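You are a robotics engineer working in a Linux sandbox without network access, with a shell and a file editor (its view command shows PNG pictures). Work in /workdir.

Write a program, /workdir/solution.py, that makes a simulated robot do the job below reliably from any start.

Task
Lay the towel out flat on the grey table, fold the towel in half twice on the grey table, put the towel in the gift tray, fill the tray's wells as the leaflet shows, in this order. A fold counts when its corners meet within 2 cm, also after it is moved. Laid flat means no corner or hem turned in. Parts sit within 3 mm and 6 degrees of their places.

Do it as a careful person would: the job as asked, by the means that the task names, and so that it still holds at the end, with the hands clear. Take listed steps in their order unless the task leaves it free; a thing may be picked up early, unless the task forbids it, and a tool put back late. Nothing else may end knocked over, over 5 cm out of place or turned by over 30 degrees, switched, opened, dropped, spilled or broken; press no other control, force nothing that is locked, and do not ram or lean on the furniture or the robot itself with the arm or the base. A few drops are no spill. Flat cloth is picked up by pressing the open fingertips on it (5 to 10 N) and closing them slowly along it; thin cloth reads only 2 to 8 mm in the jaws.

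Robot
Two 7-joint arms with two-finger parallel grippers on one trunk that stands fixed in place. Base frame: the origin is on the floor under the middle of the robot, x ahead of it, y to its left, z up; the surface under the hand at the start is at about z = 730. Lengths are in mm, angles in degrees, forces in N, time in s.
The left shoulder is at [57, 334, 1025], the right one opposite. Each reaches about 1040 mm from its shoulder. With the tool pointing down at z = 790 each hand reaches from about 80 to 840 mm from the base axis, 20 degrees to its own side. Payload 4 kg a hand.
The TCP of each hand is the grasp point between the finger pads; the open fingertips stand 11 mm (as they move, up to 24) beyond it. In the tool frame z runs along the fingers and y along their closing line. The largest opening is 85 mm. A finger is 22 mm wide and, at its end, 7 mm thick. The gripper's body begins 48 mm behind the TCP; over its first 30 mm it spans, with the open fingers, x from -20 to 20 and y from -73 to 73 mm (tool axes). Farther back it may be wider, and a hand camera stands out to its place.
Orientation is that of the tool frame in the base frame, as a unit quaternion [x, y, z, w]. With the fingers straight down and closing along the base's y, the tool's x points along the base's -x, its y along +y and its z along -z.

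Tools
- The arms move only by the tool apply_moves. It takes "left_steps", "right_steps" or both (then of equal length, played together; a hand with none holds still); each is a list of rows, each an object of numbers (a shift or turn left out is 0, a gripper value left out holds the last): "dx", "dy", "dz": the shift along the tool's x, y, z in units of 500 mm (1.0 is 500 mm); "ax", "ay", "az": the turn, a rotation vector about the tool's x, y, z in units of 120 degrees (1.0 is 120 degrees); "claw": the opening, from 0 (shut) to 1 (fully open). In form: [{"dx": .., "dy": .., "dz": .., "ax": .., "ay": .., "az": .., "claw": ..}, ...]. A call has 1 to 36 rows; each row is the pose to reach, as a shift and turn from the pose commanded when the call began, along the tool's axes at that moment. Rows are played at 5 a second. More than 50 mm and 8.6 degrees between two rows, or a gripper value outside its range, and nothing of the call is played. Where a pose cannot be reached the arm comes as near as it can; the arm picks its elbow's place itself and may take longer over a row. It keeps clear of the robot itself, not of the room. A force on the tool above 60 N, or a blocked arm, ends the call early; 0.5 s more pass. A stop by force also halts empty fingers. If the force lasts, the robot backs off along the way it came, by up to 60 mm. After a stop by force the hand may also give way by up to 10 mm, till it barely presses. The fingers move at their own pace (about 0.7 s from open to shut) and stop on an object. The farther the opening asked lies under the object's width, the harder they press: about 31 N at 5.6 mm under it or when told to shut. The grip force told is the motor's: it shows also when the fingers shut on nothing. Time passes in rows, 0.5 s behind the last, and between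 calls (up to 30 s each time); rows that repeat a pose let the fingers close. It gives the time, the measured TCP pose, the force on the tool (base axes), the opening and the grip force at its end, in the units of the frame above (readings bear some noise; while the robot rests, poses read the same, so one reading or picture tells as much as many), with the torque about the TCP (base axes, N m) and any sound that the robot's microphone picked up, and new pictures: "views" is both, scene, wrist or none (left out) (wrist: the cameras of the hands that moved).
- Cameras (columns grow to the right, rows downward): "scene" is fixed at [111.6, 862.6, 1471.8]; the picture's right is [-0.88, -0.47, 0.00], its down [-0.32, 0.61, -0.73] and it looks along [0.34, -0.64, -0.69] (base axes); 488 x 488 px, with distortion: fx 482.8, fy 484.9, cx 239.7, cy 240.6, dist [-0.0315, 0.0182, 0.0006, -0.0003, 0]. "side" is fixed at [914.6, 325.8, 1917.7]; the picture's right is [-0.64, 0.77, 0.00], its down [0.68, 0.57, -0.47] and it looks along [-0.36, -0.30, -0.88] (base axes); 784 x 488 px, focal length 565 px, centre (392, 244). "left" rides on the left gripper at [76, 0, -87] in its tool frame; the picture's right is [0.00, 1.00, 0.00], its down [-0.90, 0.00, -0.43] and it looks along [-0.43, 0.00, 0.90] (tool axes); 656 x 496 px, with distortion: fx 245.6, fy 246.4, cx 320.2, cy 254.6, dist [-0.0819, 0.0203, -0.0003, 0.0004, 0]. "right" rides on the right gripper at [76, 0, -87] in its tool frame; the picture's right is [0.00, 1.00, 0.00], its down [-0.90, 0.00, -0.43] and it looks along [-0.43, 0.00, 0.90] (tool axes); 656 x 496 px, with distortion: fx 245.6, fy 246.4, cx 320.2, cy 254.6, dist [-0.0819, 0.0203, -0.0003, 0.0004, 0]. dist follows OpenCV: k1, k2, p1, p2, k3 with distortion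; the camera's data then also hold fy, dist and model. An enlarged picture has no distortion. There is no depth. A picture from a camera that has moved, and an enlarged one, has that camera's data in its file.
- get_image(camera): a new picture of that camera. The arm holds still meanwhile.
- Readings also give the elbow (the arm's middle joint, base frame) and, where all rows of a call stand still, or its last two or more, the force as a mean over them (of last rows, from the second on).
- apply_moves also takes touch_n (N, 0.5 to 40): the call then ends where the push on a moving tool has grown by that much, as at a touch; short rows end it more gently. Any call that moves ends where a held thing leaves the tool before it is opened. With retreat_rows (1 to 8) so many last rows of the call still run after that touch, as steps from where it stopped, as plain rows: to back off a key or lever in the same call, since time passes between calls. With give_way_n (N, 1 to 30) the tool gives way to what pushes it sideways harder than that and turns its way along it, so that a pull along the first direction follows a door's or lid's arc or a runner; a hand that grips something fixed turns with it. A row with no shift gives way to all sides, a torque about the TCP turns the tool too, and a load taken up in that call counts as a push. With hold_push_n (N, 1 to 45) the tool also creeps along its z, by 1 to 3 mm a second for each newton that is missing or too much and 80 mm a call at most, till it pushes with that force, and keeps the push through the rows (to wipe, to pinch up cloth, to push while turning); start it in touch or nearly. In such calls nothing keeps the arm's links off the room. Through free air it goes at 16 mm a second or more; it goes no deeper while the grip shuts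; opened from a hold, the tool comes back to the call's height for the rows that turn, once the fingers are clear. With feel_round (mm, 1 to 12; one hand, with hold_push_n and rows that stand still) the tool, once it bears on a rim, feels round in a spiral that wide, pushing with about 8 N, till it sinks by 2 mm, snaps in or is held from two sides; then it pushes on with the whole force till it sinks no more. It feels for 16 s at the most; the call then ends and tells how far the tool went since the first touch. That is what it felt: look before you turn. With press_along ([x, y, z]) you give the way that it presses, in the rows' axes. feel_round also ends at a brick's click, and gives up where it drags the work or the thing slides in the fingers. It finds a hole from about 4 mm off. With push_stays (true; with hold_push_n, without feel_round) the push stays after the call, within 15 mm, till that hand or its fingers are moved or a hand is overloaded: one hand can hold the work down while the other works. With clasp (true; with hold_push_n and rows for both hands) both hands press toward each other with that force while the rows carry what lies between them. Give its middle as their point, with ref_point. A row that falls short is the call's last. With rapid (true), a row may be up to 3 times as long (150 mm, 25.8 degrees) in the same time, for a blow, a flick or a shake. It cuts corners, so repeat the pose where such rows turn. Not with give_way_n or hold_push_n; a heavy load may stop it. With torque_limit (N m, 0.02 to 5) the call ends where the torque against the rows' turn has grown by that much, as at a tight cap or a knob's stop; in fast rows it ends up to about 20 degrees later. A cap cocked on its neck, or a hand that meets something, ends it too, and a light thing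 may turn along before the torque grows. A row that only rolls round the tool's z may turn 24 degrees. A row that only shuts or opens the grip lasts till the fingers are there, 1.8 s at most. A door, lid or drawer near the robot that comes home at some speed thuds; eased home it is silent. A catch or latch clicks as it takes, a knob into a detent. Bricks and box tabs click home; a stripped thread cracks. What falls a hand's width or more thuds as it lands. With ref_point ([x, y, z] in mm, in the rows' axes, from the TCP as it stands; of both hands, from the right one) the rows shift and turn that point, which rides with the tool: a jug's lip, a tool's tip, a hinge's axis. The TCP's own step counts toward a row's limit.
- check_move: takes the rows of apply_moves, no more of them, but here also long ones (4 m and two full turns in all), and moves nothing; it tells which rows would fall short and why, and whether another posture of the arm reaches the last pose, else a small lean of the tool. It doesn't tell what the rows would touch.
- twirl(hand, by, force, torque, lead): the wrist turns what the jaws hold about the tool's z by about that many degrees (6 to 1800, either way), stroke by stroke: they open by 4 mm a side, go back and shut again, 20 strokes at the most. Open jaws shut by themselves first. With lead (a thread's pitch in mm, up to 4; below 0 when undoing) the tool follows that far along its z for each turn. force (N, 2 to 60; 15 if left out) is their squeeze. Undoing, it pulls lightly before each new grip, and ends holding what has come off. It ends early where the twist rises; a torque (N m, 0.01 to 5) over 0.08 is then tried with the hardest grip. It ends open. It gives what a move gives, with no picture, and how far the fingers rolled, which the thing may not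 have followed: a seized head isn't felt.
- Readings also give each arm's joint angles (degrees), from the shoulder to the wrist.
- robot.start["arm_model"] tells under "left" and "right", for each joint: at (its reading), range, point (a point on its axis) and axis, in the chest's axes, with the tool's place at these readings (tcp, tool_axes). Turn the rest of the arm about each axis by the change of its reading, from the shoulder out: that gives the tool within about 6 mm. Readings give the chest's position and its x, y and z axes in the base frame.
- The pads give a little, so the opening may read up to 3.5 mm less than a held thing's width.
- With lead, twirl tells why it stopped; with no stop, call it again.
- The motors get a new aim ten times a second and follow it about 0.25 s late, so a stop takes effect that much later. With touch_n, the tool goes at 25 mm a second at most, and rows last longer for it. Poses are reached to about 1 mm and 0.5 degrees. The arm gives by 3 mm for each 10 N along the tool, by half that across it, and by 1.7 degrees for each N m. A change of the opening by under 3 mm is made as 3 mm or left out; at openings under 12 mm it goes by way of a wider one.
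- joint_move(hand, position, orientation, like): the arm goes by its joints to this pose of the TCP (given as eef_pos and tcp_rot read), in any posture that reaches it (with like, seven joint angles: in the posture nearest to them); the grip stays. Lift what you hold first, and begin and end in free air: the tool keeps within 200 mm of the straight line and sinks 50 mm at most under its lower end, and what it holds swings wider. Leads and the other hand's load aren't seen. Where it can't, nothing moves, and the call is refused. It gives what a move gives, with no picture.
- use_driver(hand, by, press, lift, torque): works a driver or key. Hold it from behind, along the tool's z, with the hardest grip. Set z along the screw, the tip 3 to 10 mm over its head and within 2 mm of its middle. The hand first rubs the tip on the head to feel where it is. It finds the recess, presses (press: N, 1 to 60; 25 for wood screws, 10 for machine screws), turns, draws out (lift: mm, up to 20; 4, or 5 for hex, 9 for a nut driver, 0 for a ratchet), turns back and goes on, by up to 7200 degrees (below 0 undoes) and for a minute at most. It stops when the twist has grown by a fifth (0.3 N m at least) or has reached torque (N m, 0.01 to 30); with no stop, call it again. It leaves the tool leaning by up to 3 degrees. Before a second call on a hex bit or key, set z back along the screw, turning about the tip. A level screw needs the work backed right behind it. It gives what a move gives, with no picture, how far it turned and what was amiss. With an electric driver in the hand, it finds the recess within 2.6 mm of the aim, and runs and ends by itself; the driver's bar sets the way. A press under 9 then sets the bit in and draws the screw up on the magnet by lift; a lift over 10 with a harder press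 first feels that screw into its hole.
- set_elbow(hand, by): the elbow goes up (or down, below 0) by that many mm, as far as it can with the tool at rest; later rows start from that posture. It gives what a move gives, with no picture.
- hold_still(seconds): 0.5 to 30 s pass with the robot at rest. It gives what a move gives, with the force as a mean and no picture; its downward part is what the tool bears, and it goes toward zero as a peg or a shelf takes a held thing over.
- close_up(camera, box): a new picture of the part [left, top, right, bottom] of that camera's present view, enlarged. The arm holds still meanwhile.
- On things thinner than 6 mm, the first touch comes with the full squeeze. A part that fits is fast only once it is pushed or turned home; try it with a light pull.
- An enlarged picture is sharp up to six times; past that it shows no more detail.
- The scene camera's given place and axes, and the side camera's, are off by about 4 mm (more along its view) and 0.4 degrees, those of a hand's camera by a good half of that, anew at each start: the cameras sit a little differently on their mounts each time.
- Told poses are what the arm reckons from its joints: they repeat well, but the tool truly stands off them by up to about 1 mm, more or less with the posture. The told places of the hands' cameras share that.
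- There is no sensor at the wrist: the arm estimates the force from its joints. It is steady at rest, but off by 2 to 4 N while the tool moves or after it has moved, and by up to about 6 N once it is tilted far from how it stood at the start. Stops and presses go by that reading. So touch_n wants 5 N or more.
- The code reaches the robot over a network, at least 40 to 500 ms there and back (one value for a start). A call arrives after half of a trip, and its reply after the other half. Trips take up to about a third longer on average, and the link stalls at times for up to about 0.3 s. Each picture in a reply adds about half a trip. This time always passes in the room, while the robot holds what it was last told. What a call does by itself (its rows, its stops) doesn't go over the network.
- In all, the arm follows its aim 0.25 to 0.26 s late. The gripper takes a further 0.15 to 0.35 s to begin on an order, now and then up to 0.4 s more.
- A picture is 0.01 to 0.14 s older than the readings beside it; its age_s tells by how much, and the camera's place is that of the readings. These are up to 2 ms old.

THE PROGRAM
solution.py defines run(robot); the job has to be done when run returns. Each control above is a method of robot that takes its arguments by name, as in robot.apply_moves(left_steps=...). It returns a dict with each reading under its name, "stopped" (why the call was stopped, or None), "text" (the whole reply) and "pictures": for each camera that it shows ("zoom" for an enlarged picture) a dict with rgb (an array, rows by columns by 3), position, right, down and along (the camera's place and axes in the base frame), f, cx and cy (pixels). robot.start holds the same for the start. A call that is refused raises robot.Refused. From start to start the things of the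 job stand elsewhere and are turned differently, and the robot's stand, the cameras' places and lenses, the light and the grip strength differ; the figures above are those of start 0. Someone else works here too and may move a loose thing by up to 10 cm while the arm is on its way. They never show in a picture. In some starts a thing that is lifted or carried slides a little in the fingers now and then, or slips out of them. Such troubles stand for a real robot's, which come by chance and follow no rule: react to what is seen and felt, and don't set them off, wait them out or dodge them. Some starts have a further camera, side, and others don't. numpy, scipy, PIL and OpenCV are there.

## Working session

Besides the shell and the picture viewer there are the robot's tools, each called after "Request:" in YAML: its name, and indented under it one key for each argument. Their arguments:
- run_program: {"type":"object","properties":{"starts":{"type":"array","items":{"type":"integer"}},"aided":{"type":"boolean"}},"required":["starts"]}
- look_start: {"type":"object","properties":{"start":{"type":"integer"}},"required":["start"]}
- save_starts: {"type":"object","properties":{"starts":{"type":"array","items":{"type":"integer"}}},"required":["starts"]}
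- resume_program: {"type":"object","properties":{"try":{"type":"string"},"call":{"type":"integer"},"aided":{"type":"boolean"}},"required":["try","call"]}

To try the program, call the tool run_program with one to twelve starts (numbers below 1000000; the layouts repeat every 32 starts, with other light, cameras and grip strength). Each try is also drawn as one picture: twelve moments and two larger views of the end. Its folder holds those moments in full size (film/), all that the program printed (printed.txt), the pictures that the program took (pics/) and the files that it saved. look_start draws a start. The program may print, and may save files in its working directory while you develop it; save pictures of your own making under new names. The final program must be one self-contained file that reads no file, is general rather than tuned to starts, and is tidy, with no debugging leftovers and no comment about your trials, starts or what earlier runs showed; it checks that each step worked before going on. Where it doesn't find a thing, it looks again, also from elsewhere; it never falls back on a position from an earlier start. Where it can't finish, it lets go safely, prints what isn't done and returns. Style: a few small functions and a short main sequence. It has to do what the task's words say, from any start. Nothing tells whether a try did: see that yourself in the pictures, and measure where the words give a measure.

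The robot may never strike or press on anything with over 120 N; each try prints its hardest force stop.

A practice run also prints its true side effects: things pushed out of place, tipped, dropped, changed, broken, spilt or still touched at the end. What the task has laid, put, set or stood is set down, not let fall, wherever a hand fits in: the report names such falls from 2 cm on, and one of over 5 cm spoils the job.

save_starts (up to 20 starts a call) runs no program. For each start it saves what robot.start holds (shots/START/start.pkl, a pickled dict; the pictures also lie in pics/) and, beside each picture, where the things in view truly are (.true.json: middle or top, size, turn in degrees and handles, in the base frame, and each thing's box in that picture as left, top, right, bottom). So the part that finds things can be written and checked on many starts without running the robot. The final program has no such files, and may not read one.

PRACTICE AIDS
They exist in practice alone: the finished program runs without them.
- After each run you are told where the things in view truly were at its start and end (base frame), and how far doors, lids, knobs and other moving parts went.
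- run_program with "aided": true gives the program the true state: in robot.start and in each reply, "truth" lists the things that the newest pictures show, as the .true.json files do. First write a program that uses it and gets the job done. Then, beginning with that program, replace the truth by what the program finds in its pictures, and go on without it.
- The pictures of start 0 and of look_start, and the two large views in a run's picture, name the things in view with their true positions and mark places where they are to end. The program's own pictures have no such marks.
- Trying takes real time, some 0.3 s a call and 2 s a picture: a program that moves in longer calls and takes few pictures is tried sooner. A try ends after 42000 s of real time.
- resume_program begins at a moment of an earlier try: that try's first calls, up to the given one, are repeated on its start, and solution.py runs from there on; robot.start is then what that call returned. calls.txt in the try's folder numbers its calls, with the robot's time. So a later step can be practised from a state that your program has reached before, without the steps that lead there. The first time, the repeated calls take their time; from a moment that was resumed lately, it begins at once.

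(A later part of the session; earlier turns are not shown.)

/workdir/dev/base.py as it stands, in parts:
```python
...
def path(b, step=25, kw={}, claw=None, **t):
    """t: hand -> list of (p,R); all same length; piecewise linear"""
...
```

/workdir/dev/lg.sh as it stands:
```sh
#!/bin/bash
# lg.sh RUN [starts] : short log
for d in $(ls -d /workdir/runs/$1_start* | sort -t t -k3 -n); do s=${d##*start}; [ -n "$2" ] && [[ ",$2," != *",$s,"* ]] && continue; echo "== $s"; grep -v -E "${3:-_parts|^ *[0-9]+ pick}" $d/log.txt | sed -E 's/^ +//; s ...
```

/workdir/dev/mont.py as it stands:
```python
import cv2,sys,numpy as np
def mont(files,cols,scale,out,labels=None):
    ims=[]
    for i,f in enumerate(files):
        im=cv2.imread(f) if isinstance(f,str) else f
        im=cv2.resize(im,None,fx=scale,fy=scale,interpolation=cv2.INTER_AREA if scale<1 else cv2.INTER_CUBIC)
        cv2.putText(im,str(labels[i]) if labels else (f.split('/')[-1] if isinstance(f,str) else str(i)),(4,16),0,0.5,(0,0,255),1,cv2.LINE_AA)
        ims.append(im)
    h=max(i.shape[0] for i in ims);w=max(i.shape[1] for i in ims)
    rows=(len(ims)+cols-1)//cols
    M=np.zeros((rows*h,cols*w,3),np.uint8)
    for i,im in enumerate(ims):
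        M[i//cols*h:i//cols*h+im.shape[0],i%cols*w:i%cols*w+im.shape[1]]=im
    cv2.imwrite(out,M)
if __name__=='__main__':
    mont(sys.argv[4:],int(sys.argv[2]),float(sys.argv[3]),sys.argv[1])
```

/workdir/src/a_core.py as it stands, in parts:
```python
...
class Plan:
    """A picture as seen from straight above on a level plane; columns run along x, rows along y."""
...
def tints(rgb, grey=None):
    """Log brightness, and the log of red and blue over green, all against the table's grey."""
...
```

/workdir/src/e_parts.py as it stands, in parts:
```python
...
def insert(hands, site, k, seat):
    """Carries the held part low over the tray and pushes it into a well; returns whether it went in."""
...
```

```bash
cd /workdir; dev/lg.sh 034 12,17 'xxxx' | cut -c1-170 | awk '/==/{n=0} n++<16'; dev/lg.sh 034 11,19 '_parts|insert . True' | cut -c1-150
```

```text
== 12
9 untwist right [113,-37,75,95,35,94,141] [-3,3,1,90,0,85,4]
17 site [380.0,-474.0,0.0] 1.50 183.0 533.0 -331.0 371.0
19 s01_parts teal(236,110)[te 3] cream(405,266)[cr 2] cedar(331,241)[ce 3] 
22 s02_parts cream(595,105)[ye 3] cedar(534,219)[ce 2] soap(696,84)[so 3] 
28 s04_parts soap(643,-134)[so 224] 
31 s05_parts teal(236,110)[te 2] cedar(332,239)[ce 2] 
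34 s06_parts yellow(595,105)[ye 2] cedar(534,218)[ce 1] soap(696,83)[so 2] soap(637,-152)[so 244] 
38 s07_parts teal(237,109)[te 2] 
53 s08_parts cream(596,105)[ye 2] 
67 s10_parts cream(404,266)[cr 2] teal(486,289)[te 3] cedar(331,240)[ce 2] 
71 s11_parts spool(621,125)[ye 3] teal(487,290)[te 2] cedar(534,219)[ce 2] soap(696,85)[so 3] 
77 s13_parts soap(643,-134)[so 225] 
80 s14_parts cedar(331,240)[ce 2] 
83 s15_parts yellow(622,125)[ye 2] cedar(534,218)[ce 1] cedar_LYING96(624,-112)[so 209] soap(697,84)[so 2] soap(637,-152)[so 243] 
89 s17_parts cream(405,266)[cr 2] teal(487,289)[te 2] cedar(332,240)[ce 2] 
== 17
9 site [426.0,-620.0,0.0] 1.51 239.0 579.0 -477.0 219.0
11 s01_parts cream(304,-147)[cr 3] spool(481,17)[ye 2] teal(291,105)[te 3] cedar(421,80)[ce 3] cedar(450,-58)[ce 3] 
14 s02_parts soap(593,42)[so 3] 
18 s03_parts cream(302,-144)[cr 3] teal(362,-131)[cr 64] 
25 s05_parts cream(303,-148)[cr 3] yellow(482,17)[ye 2] teal(291,105)[te 3] cedar(421,80)[ce 3] cedar(450,-58)[ce 2] 
29 s06_parts soap(592,42)[so 3] 
46 s08_parts cream(304,-147)[cr 3] spool(481,17)[ye 2] teal(291,105)[te 3] cedar(421,80)[ce 3] cedar(450,-58)[ce 3] teal_LYING84(464,-207)[ce 150] m0.21
51 s09_parts soap(590,111)[so 3] 
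58 s10_parts cream(302,-144)[cr 3] teal(362,-130)[cr 64] teal_LYING150(441,-328)[cr 229] m0.20
63 s11_parts m0.07
70 s12_parts cream(303,-147)[cr 3] yellow(481,17)[ye 2] teal(291,105)[te 3] cedar(421,80)[ce 3] cedar(450,-58)[ce 2] m0.10
76 s13_parts teal_LYING114(502,-197)[ce 149] m0.11
81 s14_parts cream(303,-147)[cr 3] spool(481,17)[ye 2] teal(291,105)[te 3] cedar(421,80)[ce 3] cedar(450,-58)[ce 3] teal_LYING84(464,-207)[ce 150] m0.19
86 s15_parts soap(590,111)[so 3] 
92 s16_parts cream(301,-144)[cr 3] teal(362,-130)[cr 64] teal_LYING144(441,-328)[cr 229] m0.20
== 11
9 site [426.0,-30.0,0.0] 1.15 231.0 579.0 113.0 823.0
90 s10 0.21 [173,1734,2006,319] blunt 1733 open 0.20 
105 pinch l(412,390) w 4.4 r(461,203) w 4.0
132 stretch 205:0.3 373:0.8 385:1.4 397:2.1 409:2.4 421:3.1 w 3.1 3.1
145 s11 0.57 [256,506,275,0] blunt 88 open 0.55 
159 pinch l(537,560) w 7.6 r(383,274) w 2.7
166 stretch 336:0.3 348:2.4 360:7.9 w 4.0 2.7
179 s12 0.63 [253,414,95,369] blunt 18 open 0.62 
189 pinch l(541,558) w 2.1 r(506,197) w 0.0
201 pinch l(524,505) w 6.3 r(506,197) w 3.1
208 stretch 320:1.7 332:6.5 344:12.6 w 3.6 2.3
221 s13 0.61 [233,439,152,381] blunt 58 open 0.60 
235 pinch l(414,466) w 2.3 r(357,206) w 2.7
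242 stretch 278:0.6 290:5.4 302:10.7 w 2.3 2.7
255 s14 0.79 [225,381,210,350] blunt 5 open 0.75 
268 pinch l(327,530) w 3.1 r(343,219) w 3.1
273 stretch 323:1.6 w 3.1 2.7
278 to edge
286 s15 0.73 [202,414,220,405] blunt 4 open 0.75 
295 draw_in
299 s16 1.02 [296,414,298,415] blunt 4 open 0.98 
309 fold 1 off [-3.5,-3.1]
324 pinch l(417,567) w 7.1 r(417,184) w 2.3
342 s19 0.52 [153,417,150,417] blunt 4 open 0.49 03:22,-1 12:-2,-3
352 fold 2 off [0.4,0.4]
368 pinch l(368,359) lean 7 w 3.1 r(249,356) lean 7 w 2.7
380 pinch l(368,359) lean 7 w 8.4 r(249,356) lean 7 w 8.8
401 s22 0.27 [151,221,145,210] blunt 11 open 0.26 01:-1,3 02:-13,21 03:-12,16 12:-12,18 13:-11,13 23:1,-5
403 s23 0.27 [150,221,145,210] blunt 11 open 0.26 01:-1,3 02:-13,21 03:-12,16 12:-12,18 13:-11,13 23:1,-5
413 pinch l(444,361) w 2.3
429 trail left
432 shake_out
436 s24 0.33 [92,394,94,382] blunt 33 open 0.33 
451 pinch l(372,539) w 2.3 r(396,196) w 4.4
464 stretch 355:1.6 391:1.8 403:1.9 415:2.5 427:2.8 439:4.4 w 2.3 3.1
477 s25 0.53 [256,454,505,368] blunt 240 open 0.52 
492 pinch l(354,460) w 2.3 r(544,164) w 2.3
498 stretch 363:1.1 375:3.5 387:8.6 w 2.3 2.3
511 s26 0.86 [238,389,259,412] blunt 8 open 0.83 
526 pinch l(316,499) w 2.3 r(350,158) w 8.0
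530 stretch 354:3.0 w 2.3 2.7
536 to edge
544 s27 0.78 [214,410,233,410] blunt 4 open 0.80 
552 draw_in
556 s28 1.02 [293,411,297,417] blunt 2 open 1.00 
567 fold 1 off [-2.6,-4.3]
580 pinch l(419,554) w 3.1 r(422,172) w 2.3
596 s31 0.49 [143,421,129,414] blunt 4 open 0.48 03:-1,-2 12:-6,3
599 s32 0.49 [143,421,128,415] blunt 4 open 0.48 03:-1,-2 12:-6,3
609 pinch l(321,561) w 2.1
625 trail left
629 shake_out
632 s33 0.30 [95,268,140,431] blunt 40 open 0.30 
645 pinch l(372,508) w 3.6 r(388,192) w 4.0
656 stretch 328:0.8 340:1.5 352:2.1 364:2.3 376:3.9 388:6.8 w 3.6 3.6
669 s34 0.44 [241,424,402,248] blunt 126 open 0.43 
684 pinch l(371,421) w 2.7 r(548,188) w 6.3
691 stretch 304:0.7 316:1.9 328:6.4 w 2.7 5.2
706 s35 0.38 [264,385,231,177] blunt 65 open 0.38 
721 pinch l(369,485) w 2.3 r(537,228) lean 14 w 8.8
734 stretch 319:0.6 355:2.3 367:2.1 379:2.2 391:3.3 403:5.0 w 2.3 8.8
747 s36 0.26 [81,438,114,474] blunt 73 open 0.26 
758 pinch l(517,535) w 3.1 r(543,166) w 6.7
768 stretch 381:0.9 393:1.4 405:1.9 417:4.3 w 3.1 6.3
781 s37 0.36 [109,374,157,153] blunt 43 open 0.36 
794 pinch l(527,561) w 4.4 r(420,275) w 2.7
804 stretch 317:0.2 329:0.8 341:1.6 353:1.2 365:4.2 w 4.0 2.3
817 s38 0.68 [208,391,191,406] blunt 10 open 0.66 
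830 pinch l(394,509) w 3.6 r(358,148) w 3.6
835 stretch 374:1.5 w 3.1 3.6
840 to edge
847 s39 0.78 [240,412,219,401] blunt 2 open 0.80 
856 draw_in
860 s40 1.01 [293,413,296,416] blunt 10 open 0.98 
870 fold 1 off [-2.1,-0.9]
884 pinch l(418,565) w 2.3 r(418,183) w 2.7
904 s43 0.50 [138,421,145,419] blunt 1 open 0.49 03:3,13 12:-19,6
915 fold 2 off [2.1,2.1]
931 pinch l(368,358) lean 7 w 4.0 r(254,357) lean 7 w 3.1
953 s46 0.27 [144,212,156,212] blunt 6 open 0.26 01:-7,25 02:6,3 03:12,6 12:13,-22 13:19,-19 23:6,3
959 tray [423.9,-25.3,-0.1] match 1.41 contrast 1.00
984 pinch r(429,179) w 6.7
1002 s49 0.24 [52,208,170,300] blunt 51 open 0.23 01:-8,-3 02:10,-21 03:21,-7 12:18,-18 13:29,-4 23:11,14
1002 in tray True [[151.0,209.0],[83.1,106.0]]
1068 STOP row 2 (right hand): it sank and bears again,or is held from two at [379.3,623.3,1043.8] [310.6,-140.5,793.6]
1395 END real 3489
== 19
8 site [578.0,-278.0,0.0] 1.21 387.0 731.0 -135.0 565.0
62 s06 0.22 [114,161,139,275] blunt 34 open 0.21 
76 pinch l(627,130) w 4.8 r(609,-58) w 3.2
96 stretch 200:0.5 308:0.9 320:1.2 332:1.4 344:2.4 356:3.1 w 4.4 2.7
109 s07 0.44 [258,457,157117,156964] blunt 156833 open 0.44 
123 pinch l(704,296) w 4.4 r(528,98) w 2.7
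140 stretch 276:0.1 336:0.6 348:0.2 360:0.4 372:1.9 384:5.2 w 4.4 2.7
153 s08 0.72 [228,386,193,405] blunt 2 open 0.72 
166 pinch l(557,313) w 2.7 r(496,-54) w 3.2
170 stretch 384:3.4 w 2.7 3.2
176 to edge
183 s09 0.77 [216,418,235,404] blunt 7 open 0.80 
191 draw_in
195 s10 1.00 [293,410,292,412] blunt 4 open 0.98 
206 fold 1 off [-2.2,-3.7]
221 pinch l(566,296) w 2.7 r(565,-82) w 2.7
238 s13 0.51 [146,414,146,414] blunt 5 open 0.50 03:-3,1 12:2,2
248 fold 2 off [-4.5,-4.5]
262 pinch l(526,107) lean 7 w 8.3 r(409,109) lean 7 w 3.6
282 s16 0.27 [144,213,151,212] blunt 3 open 0.26 01:-15,44 02:-6,11 03:-4,2 12:9,-33 13:11,-42 23:2,-9
288 tray [574.0,-273.4,0.1] match 1.15 contrast 0.99
309 pinch r(576,-72) w 8.8
326 s19 0.26 [152,175,174,166] blunt 9 open 0.24 01:11,15 02:-13,1 03:-6,-3 12:-24,-14 13:-17,-18 23:7,-4
326 in tray True [[151.0,193.5],[84.1,105.0]]
391 STOP row 2 (right hand): it sank and bears again,or is held from two at [379.2,500.2,1044.3] [460.7,-386.6,793.1]
458 STOP row 2 (right hand): it sank and bears again,or is held from two at [379.5,500.0,1044.3] [499.3,-383.8,793.1]
525 STOP row 2 (right hand): it sank and bears again,or is held from two at [378.9,500.0,1043.8] [542.7,-385.2,793.6]
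653 STOP row 2 (right hand): it sank and bears again,or is held from two at [378.9,500.1,1044.1] [623.4,-387.4,789.5]
736 SHORT r [676,-388,786,-180,0,0] at [674,-392,766,-181] s: [[1.0,0.0,0.0],[0.0,1.0,-0.0001],[0.0,0.0001,1.0]]
742 CRASH KeyError('box') [('run',1273),('g',1312),('<lambda>',1400),('leaflet',1360)]
742 END real 1611
```

```bash
cd /workdir; dev/lg.sh 034 12 'xxxx' | cut -c1-150 | awk '$1>89' | head -8;  dev/lg.sh 034 2,9 '_parts|stretch|pinch|draw_in' | cut -c1-130 | awk '{printf "%s | ", $0} NR%2==0{print ""}' | head -70
```

```text
== 12
92 s18_parts spool(622,125)[ye 2] teal(488,290)[te 2] cedar(534,219)[ce 2] soap(696,84)[so 3] 
98 s20_parts soap(643,-135)[so 225] 
101 s21_parts cedar(331,240)[ce 2] 
104 s22_parts yellow(622,125)[ye 2] cedar(533,219)[ce 2] cedar_LYING96(624,-111)[so 208] soap(696,84)[so 3] soap(637,-152)[so 243] 
111 s24_parts cream(405,266)[cr 2] teal(486,289)[te 2] cedar(331,240)[ce 2] 
114 s25_parts spool(622,125)[ye 3] teal(487,290)[te 2] cedar(534,219)[ce 2] soap(696,85)[so 3] 
120 s27_parts cedar_LYING100(608,-333)[so 427] soap(643,-135)[so 225] 
== 2 | 8 site [534.0,-126.0,0.0] 1.47 335.0 687.0 17.0 719.0 | 
71 s07 0.19 [105,249,199,193] blunt 38 open 0.18  | 112 s08 0.40 [178,413,148,267] blunt 19 open 0.39  | 
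148 s09 0.70 [252,383,158,384] blunt 2 open 0.69  | 169 to edge | 
175 s10 0.83 [245,407,234,410] blunt 4 open 0.84  | 186 s11 1.02 [297,408,294,415] blunt 4 open 1.00  | 
196 fold 1 off [-3.0,-8.0] | 224 s14 0.52 [153,416,149,425] blunt 7 open 0.51 03:-14,7 12:2,6 | 
226 s15 0.52 [153,416,149,425] blunt 7 open 0.51 03:-14,7 12:2,6 | 254 SHORT l [511,286,936,90,0,0] at [509,492,1211,93] row 23 (row 23: joint 6 at its end (1 is at the shoulder); short by 9.0 mm a | 
254 trail left | 263 shake_out | 
267 untwist right [40,0,40,94,0,86,0] [2,3,2,91,0,85,0] | 270 s16 0.15 [110,99,134,168] blunt 17 open 0.16  | 
272 s17 0.15 [110,99,134,169] blunt 18 open 0.16  | 294 SHORT l [511,286,936,90,0,0] at [511,492,1208,94] row 23 (row 23: joint 6 at its end (1 is at the shoulder); short by 12.0 mm  | 
294 trail left | 301 shake_out | 
304 s18 0.15 [96,103,233,138] blunt 27 open 0.19  | 306 s19 0.15 [95,102,229,146] blunt 22 open 0.19  | 
320 SHORT r [400,-328,1295,-180,0,0] at [400,-328,1253,-180] n: row 2 (row 2: joint 6 at its end (1 is at the shoulder); short by  | 327 trail left | 
336 SHORT l [512,493,812,94,0,0] at [510,495,765,94] r [400,-328,1323,-180,0,0] at [400,-328,1255,-180] n: row 1 (row 1: joint 6 a | 336 shake_out | 
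339 s20 0.16 [137,84,188,119] blunt 14 open 0.17  | 341 s21 0.16 [135,86,189,119] blunt 14 open 0.17  | 
352 SHORT r [400,-328,1325,-180,1,0] at [399,-328,1257,-180] n: row 1 (row 1: joint 6 at its end (1 is at the shoulder); short by  | 359 trail left | 
366 SHORT l [515,493,812,95,0,0] at [515,495,767,96] r [399,-328,1327,-180,1,0] at [400,-328,1258,-180] n: row 1 (row 1: joint 6 a | 366 shake_out | 
370 s22 0.18 [107,156,169,133] blunt 16 open 0.18  | 371 s23 0.18 [107,156,169,133] blunt 16 open 0.18  | 
382 SHORT r [400,-328,1328,-180,1,0] at [399,-328,1259,-180] n: row 1 (row 1: joint 6 at its end (1 is at the shoulder); short by  | 395 trail left | 
398 SHORT l [511,92,803,90,0,0] at [510,92,755,90] r [399,-328,1329,-180,1,0] at [400,-327,1261,-180] n: row 1 (row 1: joint 6 at  | 398 shake_out | 
402 s24 0.22 [146,235,84,181] blunt 30 open 0.21  | 437 s25 0.41 [217,314,197,261] blunt 47 open 0.40  | 
439 s26 0.41 [221,319,195,262] blunt 52 open 0.40  | 459 SHORT l [511,286,936,90,0,0] at [513,489,1212,94] row 23 (row 23: joint 6 at its end (1 is at the shoulder); short by 10.0 mm  | 
459 trail left | 467 shake_out | 
470 s27 0.13 [171,40,212,113] blunt 44 open 0.14  | 471 s28 0.13 [171,39,211,113] blunt 42 open 0.14  | 
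489 SHORT l [511,286,936,90,0,0] at [510,493,1210,93] row 23 (row 23: joint 6 at its end (1 is at the shoulder); short by 10.0 mm  | 489 trail left | 
497 shake_out | 500 s29 0.17 [125,137,151,135] blunt 12 open 0.18  | 
502 s30 0.17 [125,135,152,134] blunt 12 open 0.18  | 513 SHORT r [380,-328,1300,-180,0,0] at [379,-328,1255,-180] n: row 2 (row 2: joint 6 at its end (1 is at the shoulder); short by  | 
520 trail left | 528 SHORT l [512,493,812,94,0,0] at [514,493,766,94] r [379,-328,1325,-180,0,0] at [379,-328,1257,-180] n: row 1 (row 1: joint 6 a | 
528 shake_out | 532 s31 0.15 [105,121,141,119] blunt 13 open 0.16  | 
533 s32 0.15 [109,119,143,116] blunt 13 open 0.16  | 544 SHORT r [379,-328,1327,-180,0,0] at [379,-328,1258,-180] n: row 1 (row 1: joint 6 at its end (1 is at the shoulder); short by  | 
551 trail left | 559 SHORT l [513,493,812,95,0,0] at [512,494,765,95] r [379,-328,1328,-180,0,0] at [379,-328,1260,-180] n: row 1 (row 1: joint 6 a | 
559 shake_out | 562 s33 0.16 [91,141,137,136] blunt 6 open 0.17  | 
563 s34 0.16 [90,140,137,137] blunt 5 open 0.17  | 575 SHORT r [379,-328,1330,-180,1,0] at [379,-328,1261,-180] n: row 1 (row 1: joint 6 at its end (1 is at the shoulder); short by  | 
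588 trail left | 592 SHORT l [511,92,803,90,0,0] at [511,92,756,90] r [379,-328,1331,-180,1,0] at [380,-328,1263,-180] n: row 1 (row 1: joint 6 at  | 
592 shake_out | 595 s35 0.30 [74,288,135,325] blunt 24 open 0.30  | 
606 SHORT r [380,-328,1333,-180,1,0] at [379,-328,1264,-180] n: row 1 (row 1: joint 6 at its end (1 is at the shoulder); short by  | 620 trail left | 
623 SHORT l [511,92,803,90,0,0] at [510,93,756,90] r [379,-328,1334,-180,1,0] at [379,-328,1265,-180] n: row 1 (row 1: joint 6 at  | 623 shake_out | 
627 s36 0.34 [121,323,121,400] blunt 34 open 0.33  | 655 s37 0.54 [131,372,185,328] blunt 10 open 0.52  | 
677 to edge | 683 s38 0.76 [228,373,212,402] blunt 8 open 0.77  | 
694 s39 0.96 [279,385,289,414] blunt 15 open 0.92  | 737 s40 0.83 [265,385,247,414] blunt 7 open 0.79  | 
759 to edge | 765 s41 0.79 [224,407,229,408] blunt 12 open 0.80  | 
777 s42 0.99 [284,409,296,417] blunt 13 open 0.95  | 778 s43 0.99 [284,409,296,417] blunt 12 open 0.95  | 
811 SHORT l [511,286,936,90,0,0] at [517,491,1204,95] row 23 (row 23: joint 6 at its end (1 is at the shoulder); short by 16.0 mm  | 811 trail left | 
819 shake_out | 822 s44 0.13 [156,113,216,59] blunt 29 open 0.18  | 
824 s45 0.13 [161,115,217,55] blunt 28 open 0.18  | 845 SHORT l [511,286,936,90,0,0] at [511,494,1208,94] row 23 (row 23: joint 6 at its end (1 is at the shoulder); short by 12.0 mm  | 
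845 trail left | 853 shake_out | 
856 s46 0.13 [121,143,148,141] blunt 30 open 0.15  | 858 s47 0.13 [120,143,149,142] blunt 31 open 0.15  | 
869 SHORT r [380,-328,1300,-180,0,0] at [380,-329,1256,-180] n: row 2 (row 2: joint 6 at its end (1 is at the shoulder); short by  | 876 trail left | 
884 SHORT l [511,494,812,94,0,0] at [513,493,765,94] r [380,-329,1326,-180,0,0] at [380,-328,1257,-180] n: row 1 (row 1: joint 6 a | 884 shake_out | 
887 s48 0.10 [103,80,136,112] blunt 10 open 0.13  | 889 s49 0.10 [102,80,135,112] blunt 10 open 0.13  | 
900 SHORT r [380,-328,1327,-180,1,0] at [380,-329,1258,-180] n: row 1 (row 1: joint 6 at its end (1 is at the shoulder); short by  | 907 trail left | 
916 SHORT l [513,494,812,94,0,0] at [512,496,766,94] r [380,-329,1328,-180,1,0] at [380,-328,1260,-180] n: row 1 (row 1: joint 6 a | 916 shake_out | 
919 s50 0.11 [133,124,121,103] blunt 23 open 0.15  | 937 SHORT l [511,323,1080,270,0,-7] at [535,392,1014,257] r [511,201,1080,90,16,7] at [507,287,1002,74] row 14 (row 14: joint 7 at | 
957 trail left | 968 s51 0.11 [231,108,199,16] blunt 53 open 0.15  | 
970 s52 0.11 [231,108,201,16] blunt 53 open 0.15  | 988 SHORT l [511,286,936,90,0,0] at [512,493,1208,94] row 23 (row 23: joint 6 at its end (1 is at the shoulder); short by 12.0 mm  | 
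988 trail left | 997 shake_out | 
1000 s53 0.12 [95,123,126,131] blunt 13 open 0.14  | 1045 s54 0.37 [376,467,165,156] blunt 101 open 0.36  | 
1076 s55 0.42 [276,458,159,154] blunt 65 open 0.41  | 1109 s56 0.86 [257,371,222,392] blunt 12 open 0.83  | 
1130 to edge | 1136 s57 0.78 [232,408,228,399] blunt 6 open 0.80  | 
1148 s58 0.96 [277,408,295,402] blunt 7 open 0.93  | 1175 s59 0.87 [264,380,263,400] blunt 10 open 0.84  | 
1202 trail left | 1206 shake_out | 
1209 s60 0.50 [105,396,142,385] blunt 17 open 0.48  | 1244 s61 0.52 [249,476,435,290] blunt 188 open 0.51  | 
1277 s62 0.78 [203,411,247,400] blunt 14 open 0.75  | 1302 s63 0.71 [206,369,235,403] blunt 15 open 0.69  | 
1334 s64 0.74 [219,397,213,417] blunt 4 open 0.73  | 1356 to edge | 
1362 s65 0.61 [190,409,176,396] blunt 16 open 0.66  | 1374 s66 0.97 [281,411,279,415] blunt 19 open 0.94  | 
1396 to edge | 1402 s67 0.77 [236,412,220,411] blunt 14 open 0.78  | 
1413 s68 0.98 [289,410,281,416] blunt 13 open 0.94  | 1415 s69 0.98 [289,410,279,416] blunt 13 open 0.94  | 
1449 SHORT l [511,286,936,90,0,0] at [514,491,1205,95] row 23 (row 23: joint 6 at its end (1 is at the shoulder); short by 15.0 mm | 1449 trail left | 
1457 shake_out | 1459 END real 5192 | 
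== 9 | 9 site [380.0,-422.0,0.0] 1.49 187.0 533.0 -279.0 421.0 | 
15 untwist left [10,0,-11,107,0,72,-22] [-8,4,-13,90,0,85,-5] | 58 grasp failed left [365.8,252.2,748.0,120.2,0.0,0.0] 52.0 | 
```

```bash
cd /workdir; grep -n "^def " dev/e[1-5].py dev/x[1-6].py | awk -F'[:(]' '{printf "%s:%s ", $1,$3}' | sed 's/dev\///g; s/def //g' | cut -c1-900; echo; dev/lg.sh 034 9 '_parts|stretch|pinch|draw_in|SHORT|trail|shake|edge' | cut -c1-130 | grep -E "fold|03:|tray|STOP" | head -24; cd dev; python3 - <<'E'
import pickle,cv2,numpy as np
exec(''.join(open('/workdir/src/'+f).read() for f in('a_core.py','b_site.py')))
from mont import mont
ims=[];lab=[]
for f in ['11/s19','11/s22','11/s31','11/s43','11/s46','11/s49','19/s13','19/s16','19/s19','2/s14']:
    d=pickle.load(open('/workdir/runs/034_start%s_towel.pkl'%f,'rb')); t=[t for t in d['truth'] if t['name']=='towel'][0]; c=np.array(t['centre'][:2] if 'centre' in t else t['middle'][:2]); low=c-(105,235)
    im=Plan(d['cam'],low,low+(210,470),735,1).rgb[...,::-1].copy()
    for i,q in enumerate(t['own_corners']): cv2.circle(im,tuple(int(v) for v in q[:2]-low),3,[(255,0,255),(0,255,255),(255,0,0),(0,255,0)][i],-1)
    ims.append(im[:,20:190]); lab.append(f)
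mont(ims,10,.95,'/workdir/dev/m.png',lab)
E
```

```text
e1.py:run e2.py:run e3.py:run e4.py:run e5.py:run x1.py:run x2.py:tc x2.py:aside x2.py:fold2 x2.py:run x3.py:run x4.py:run x5.py:ask x5.py:run x6.py:site_of x6.py:tc x6.py:run 

747 fold 1 off [-1.5,-3.1]
780 s33 0.51 [141,416,148,419] blunt 4 open 0.51 03:3,-6 12:6,-7
791 fold 2 off [2.0,2.0]
829 s36 0.27 [146,217,158,205] blunt 16 open 0.27 01:-11,3 02:7,-15 03:14,-16 12:18,-18 13:25,-19 23:7,-1
831 s37 0.27 [146,217,158,205] blunt 17 open 0.27 01:-11,3 02:7,-15 03:14,-16 12:18,-18 13:25,-19 23:7,-1
921 STOP row 2 (left hand): the held thing left the tool at [361.2,112.0,1103.9] [359.8,-180.1,1104.5]
1185 fold 1 off [-2.5,-1.0]
1218 s51 0.51 [139,418,143,418] blunt 3 open 0.50 03:-8,0 12:-9,-9
1228 fold 2 off [0.3,0.3]
1258 s54 0.16 [173,123,149,114] blunt 12 open 0.15 01:13,-91 02:9,-90 03:-1,7 12:-4,1 13:-14,98 23:-10,97
1260 s55 0.16 [173,123,147,115] blunt 13 open 0.15 01:13,-91 02:9,-90 03:-1,7 12:-4,1 13:-14,98 23:-10,97
1864 fold 1 off [-0.6,-2.8]
1897 s74 0.50 [138,415,145,412] blunt 6 open 0.49 03:9,-25 12:30,-3
1908 fold 2 off [-5.6,-5.6]
1962 s77 0.24 [138,216,139,174] blunt 8 open 0.24 03:-1,-23 12:31,-2
1969 s78 0.24 [140,216,145,177] blunt 6 open 0.24 03:-1,-23 12:31,-2
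```

View /workdir/dev/m.png

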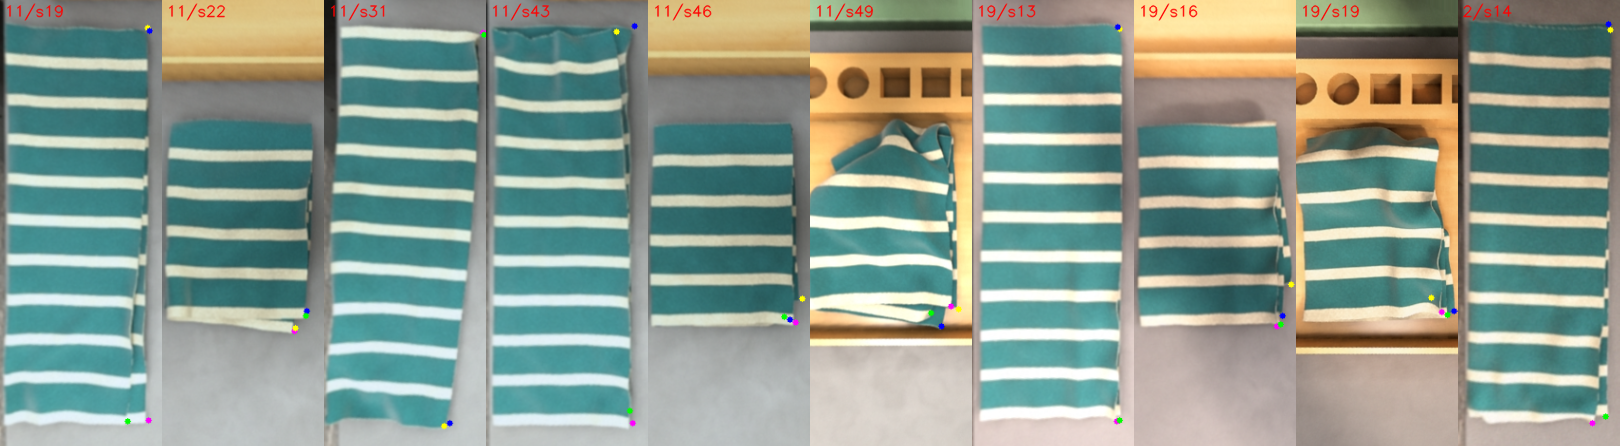

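```bash
cd /workdir; grep -h -E "s(16|10|11)_towel" runs/034_start{11,19,2}/log.txt | grep "share 1" | cut -c1-40; ls runs/034_start{2,9,11,19}/pics | grep -c side; cat > /tmp/f.py <<'E'
import sys,glob,pickle,cv2,numpy as np
sys.path.insert(0,'/workdir/dev')
exec(''.join(open('/workdir/src/'+f).read() for f in('a_core.py','b_site.py','c_cloth.py','d_seeparts.py')))
from mont import mont
ims=[]
for f,xy,z,r in [('12/s09',(534,219),752,70),('12/s02',(595,105),776,45),('12/s08',(595,105),776,45),('17/s03',(362,-131),776,45),('17/s08',(464,-207),750,45),('9/s05',(365,252),776,45)]:
    d=pickle.load(open('/workdir/runs/034_start%s_parts.pkl'%f,'rb')); xy=np.array(xy); ims.append(Plan(d['cam'],xy-r,xy+r,z,110/r).rgb[...,::-1])
    if f=='12/s09':
        p=Plan(d['cam'],*d['args'],752,1.5); b,red,blue=tints(p.rgb); ims.append((np.dstack([(red>.15)&(blue<0)&(-blue<1.3*red),red-blue>.17,p.seen])*255).astype(np.uint8))
mont(ims,7,1,'/workdir/dev/m.png')
E
python3 /tmp/f.py
```

```text
  299 s16_towel #138 share 1.02 sides [2
  195 s10_towel #95 share 1.00 sides [29
  186 s11_towel #101 share 1.02 sides [2
8
```

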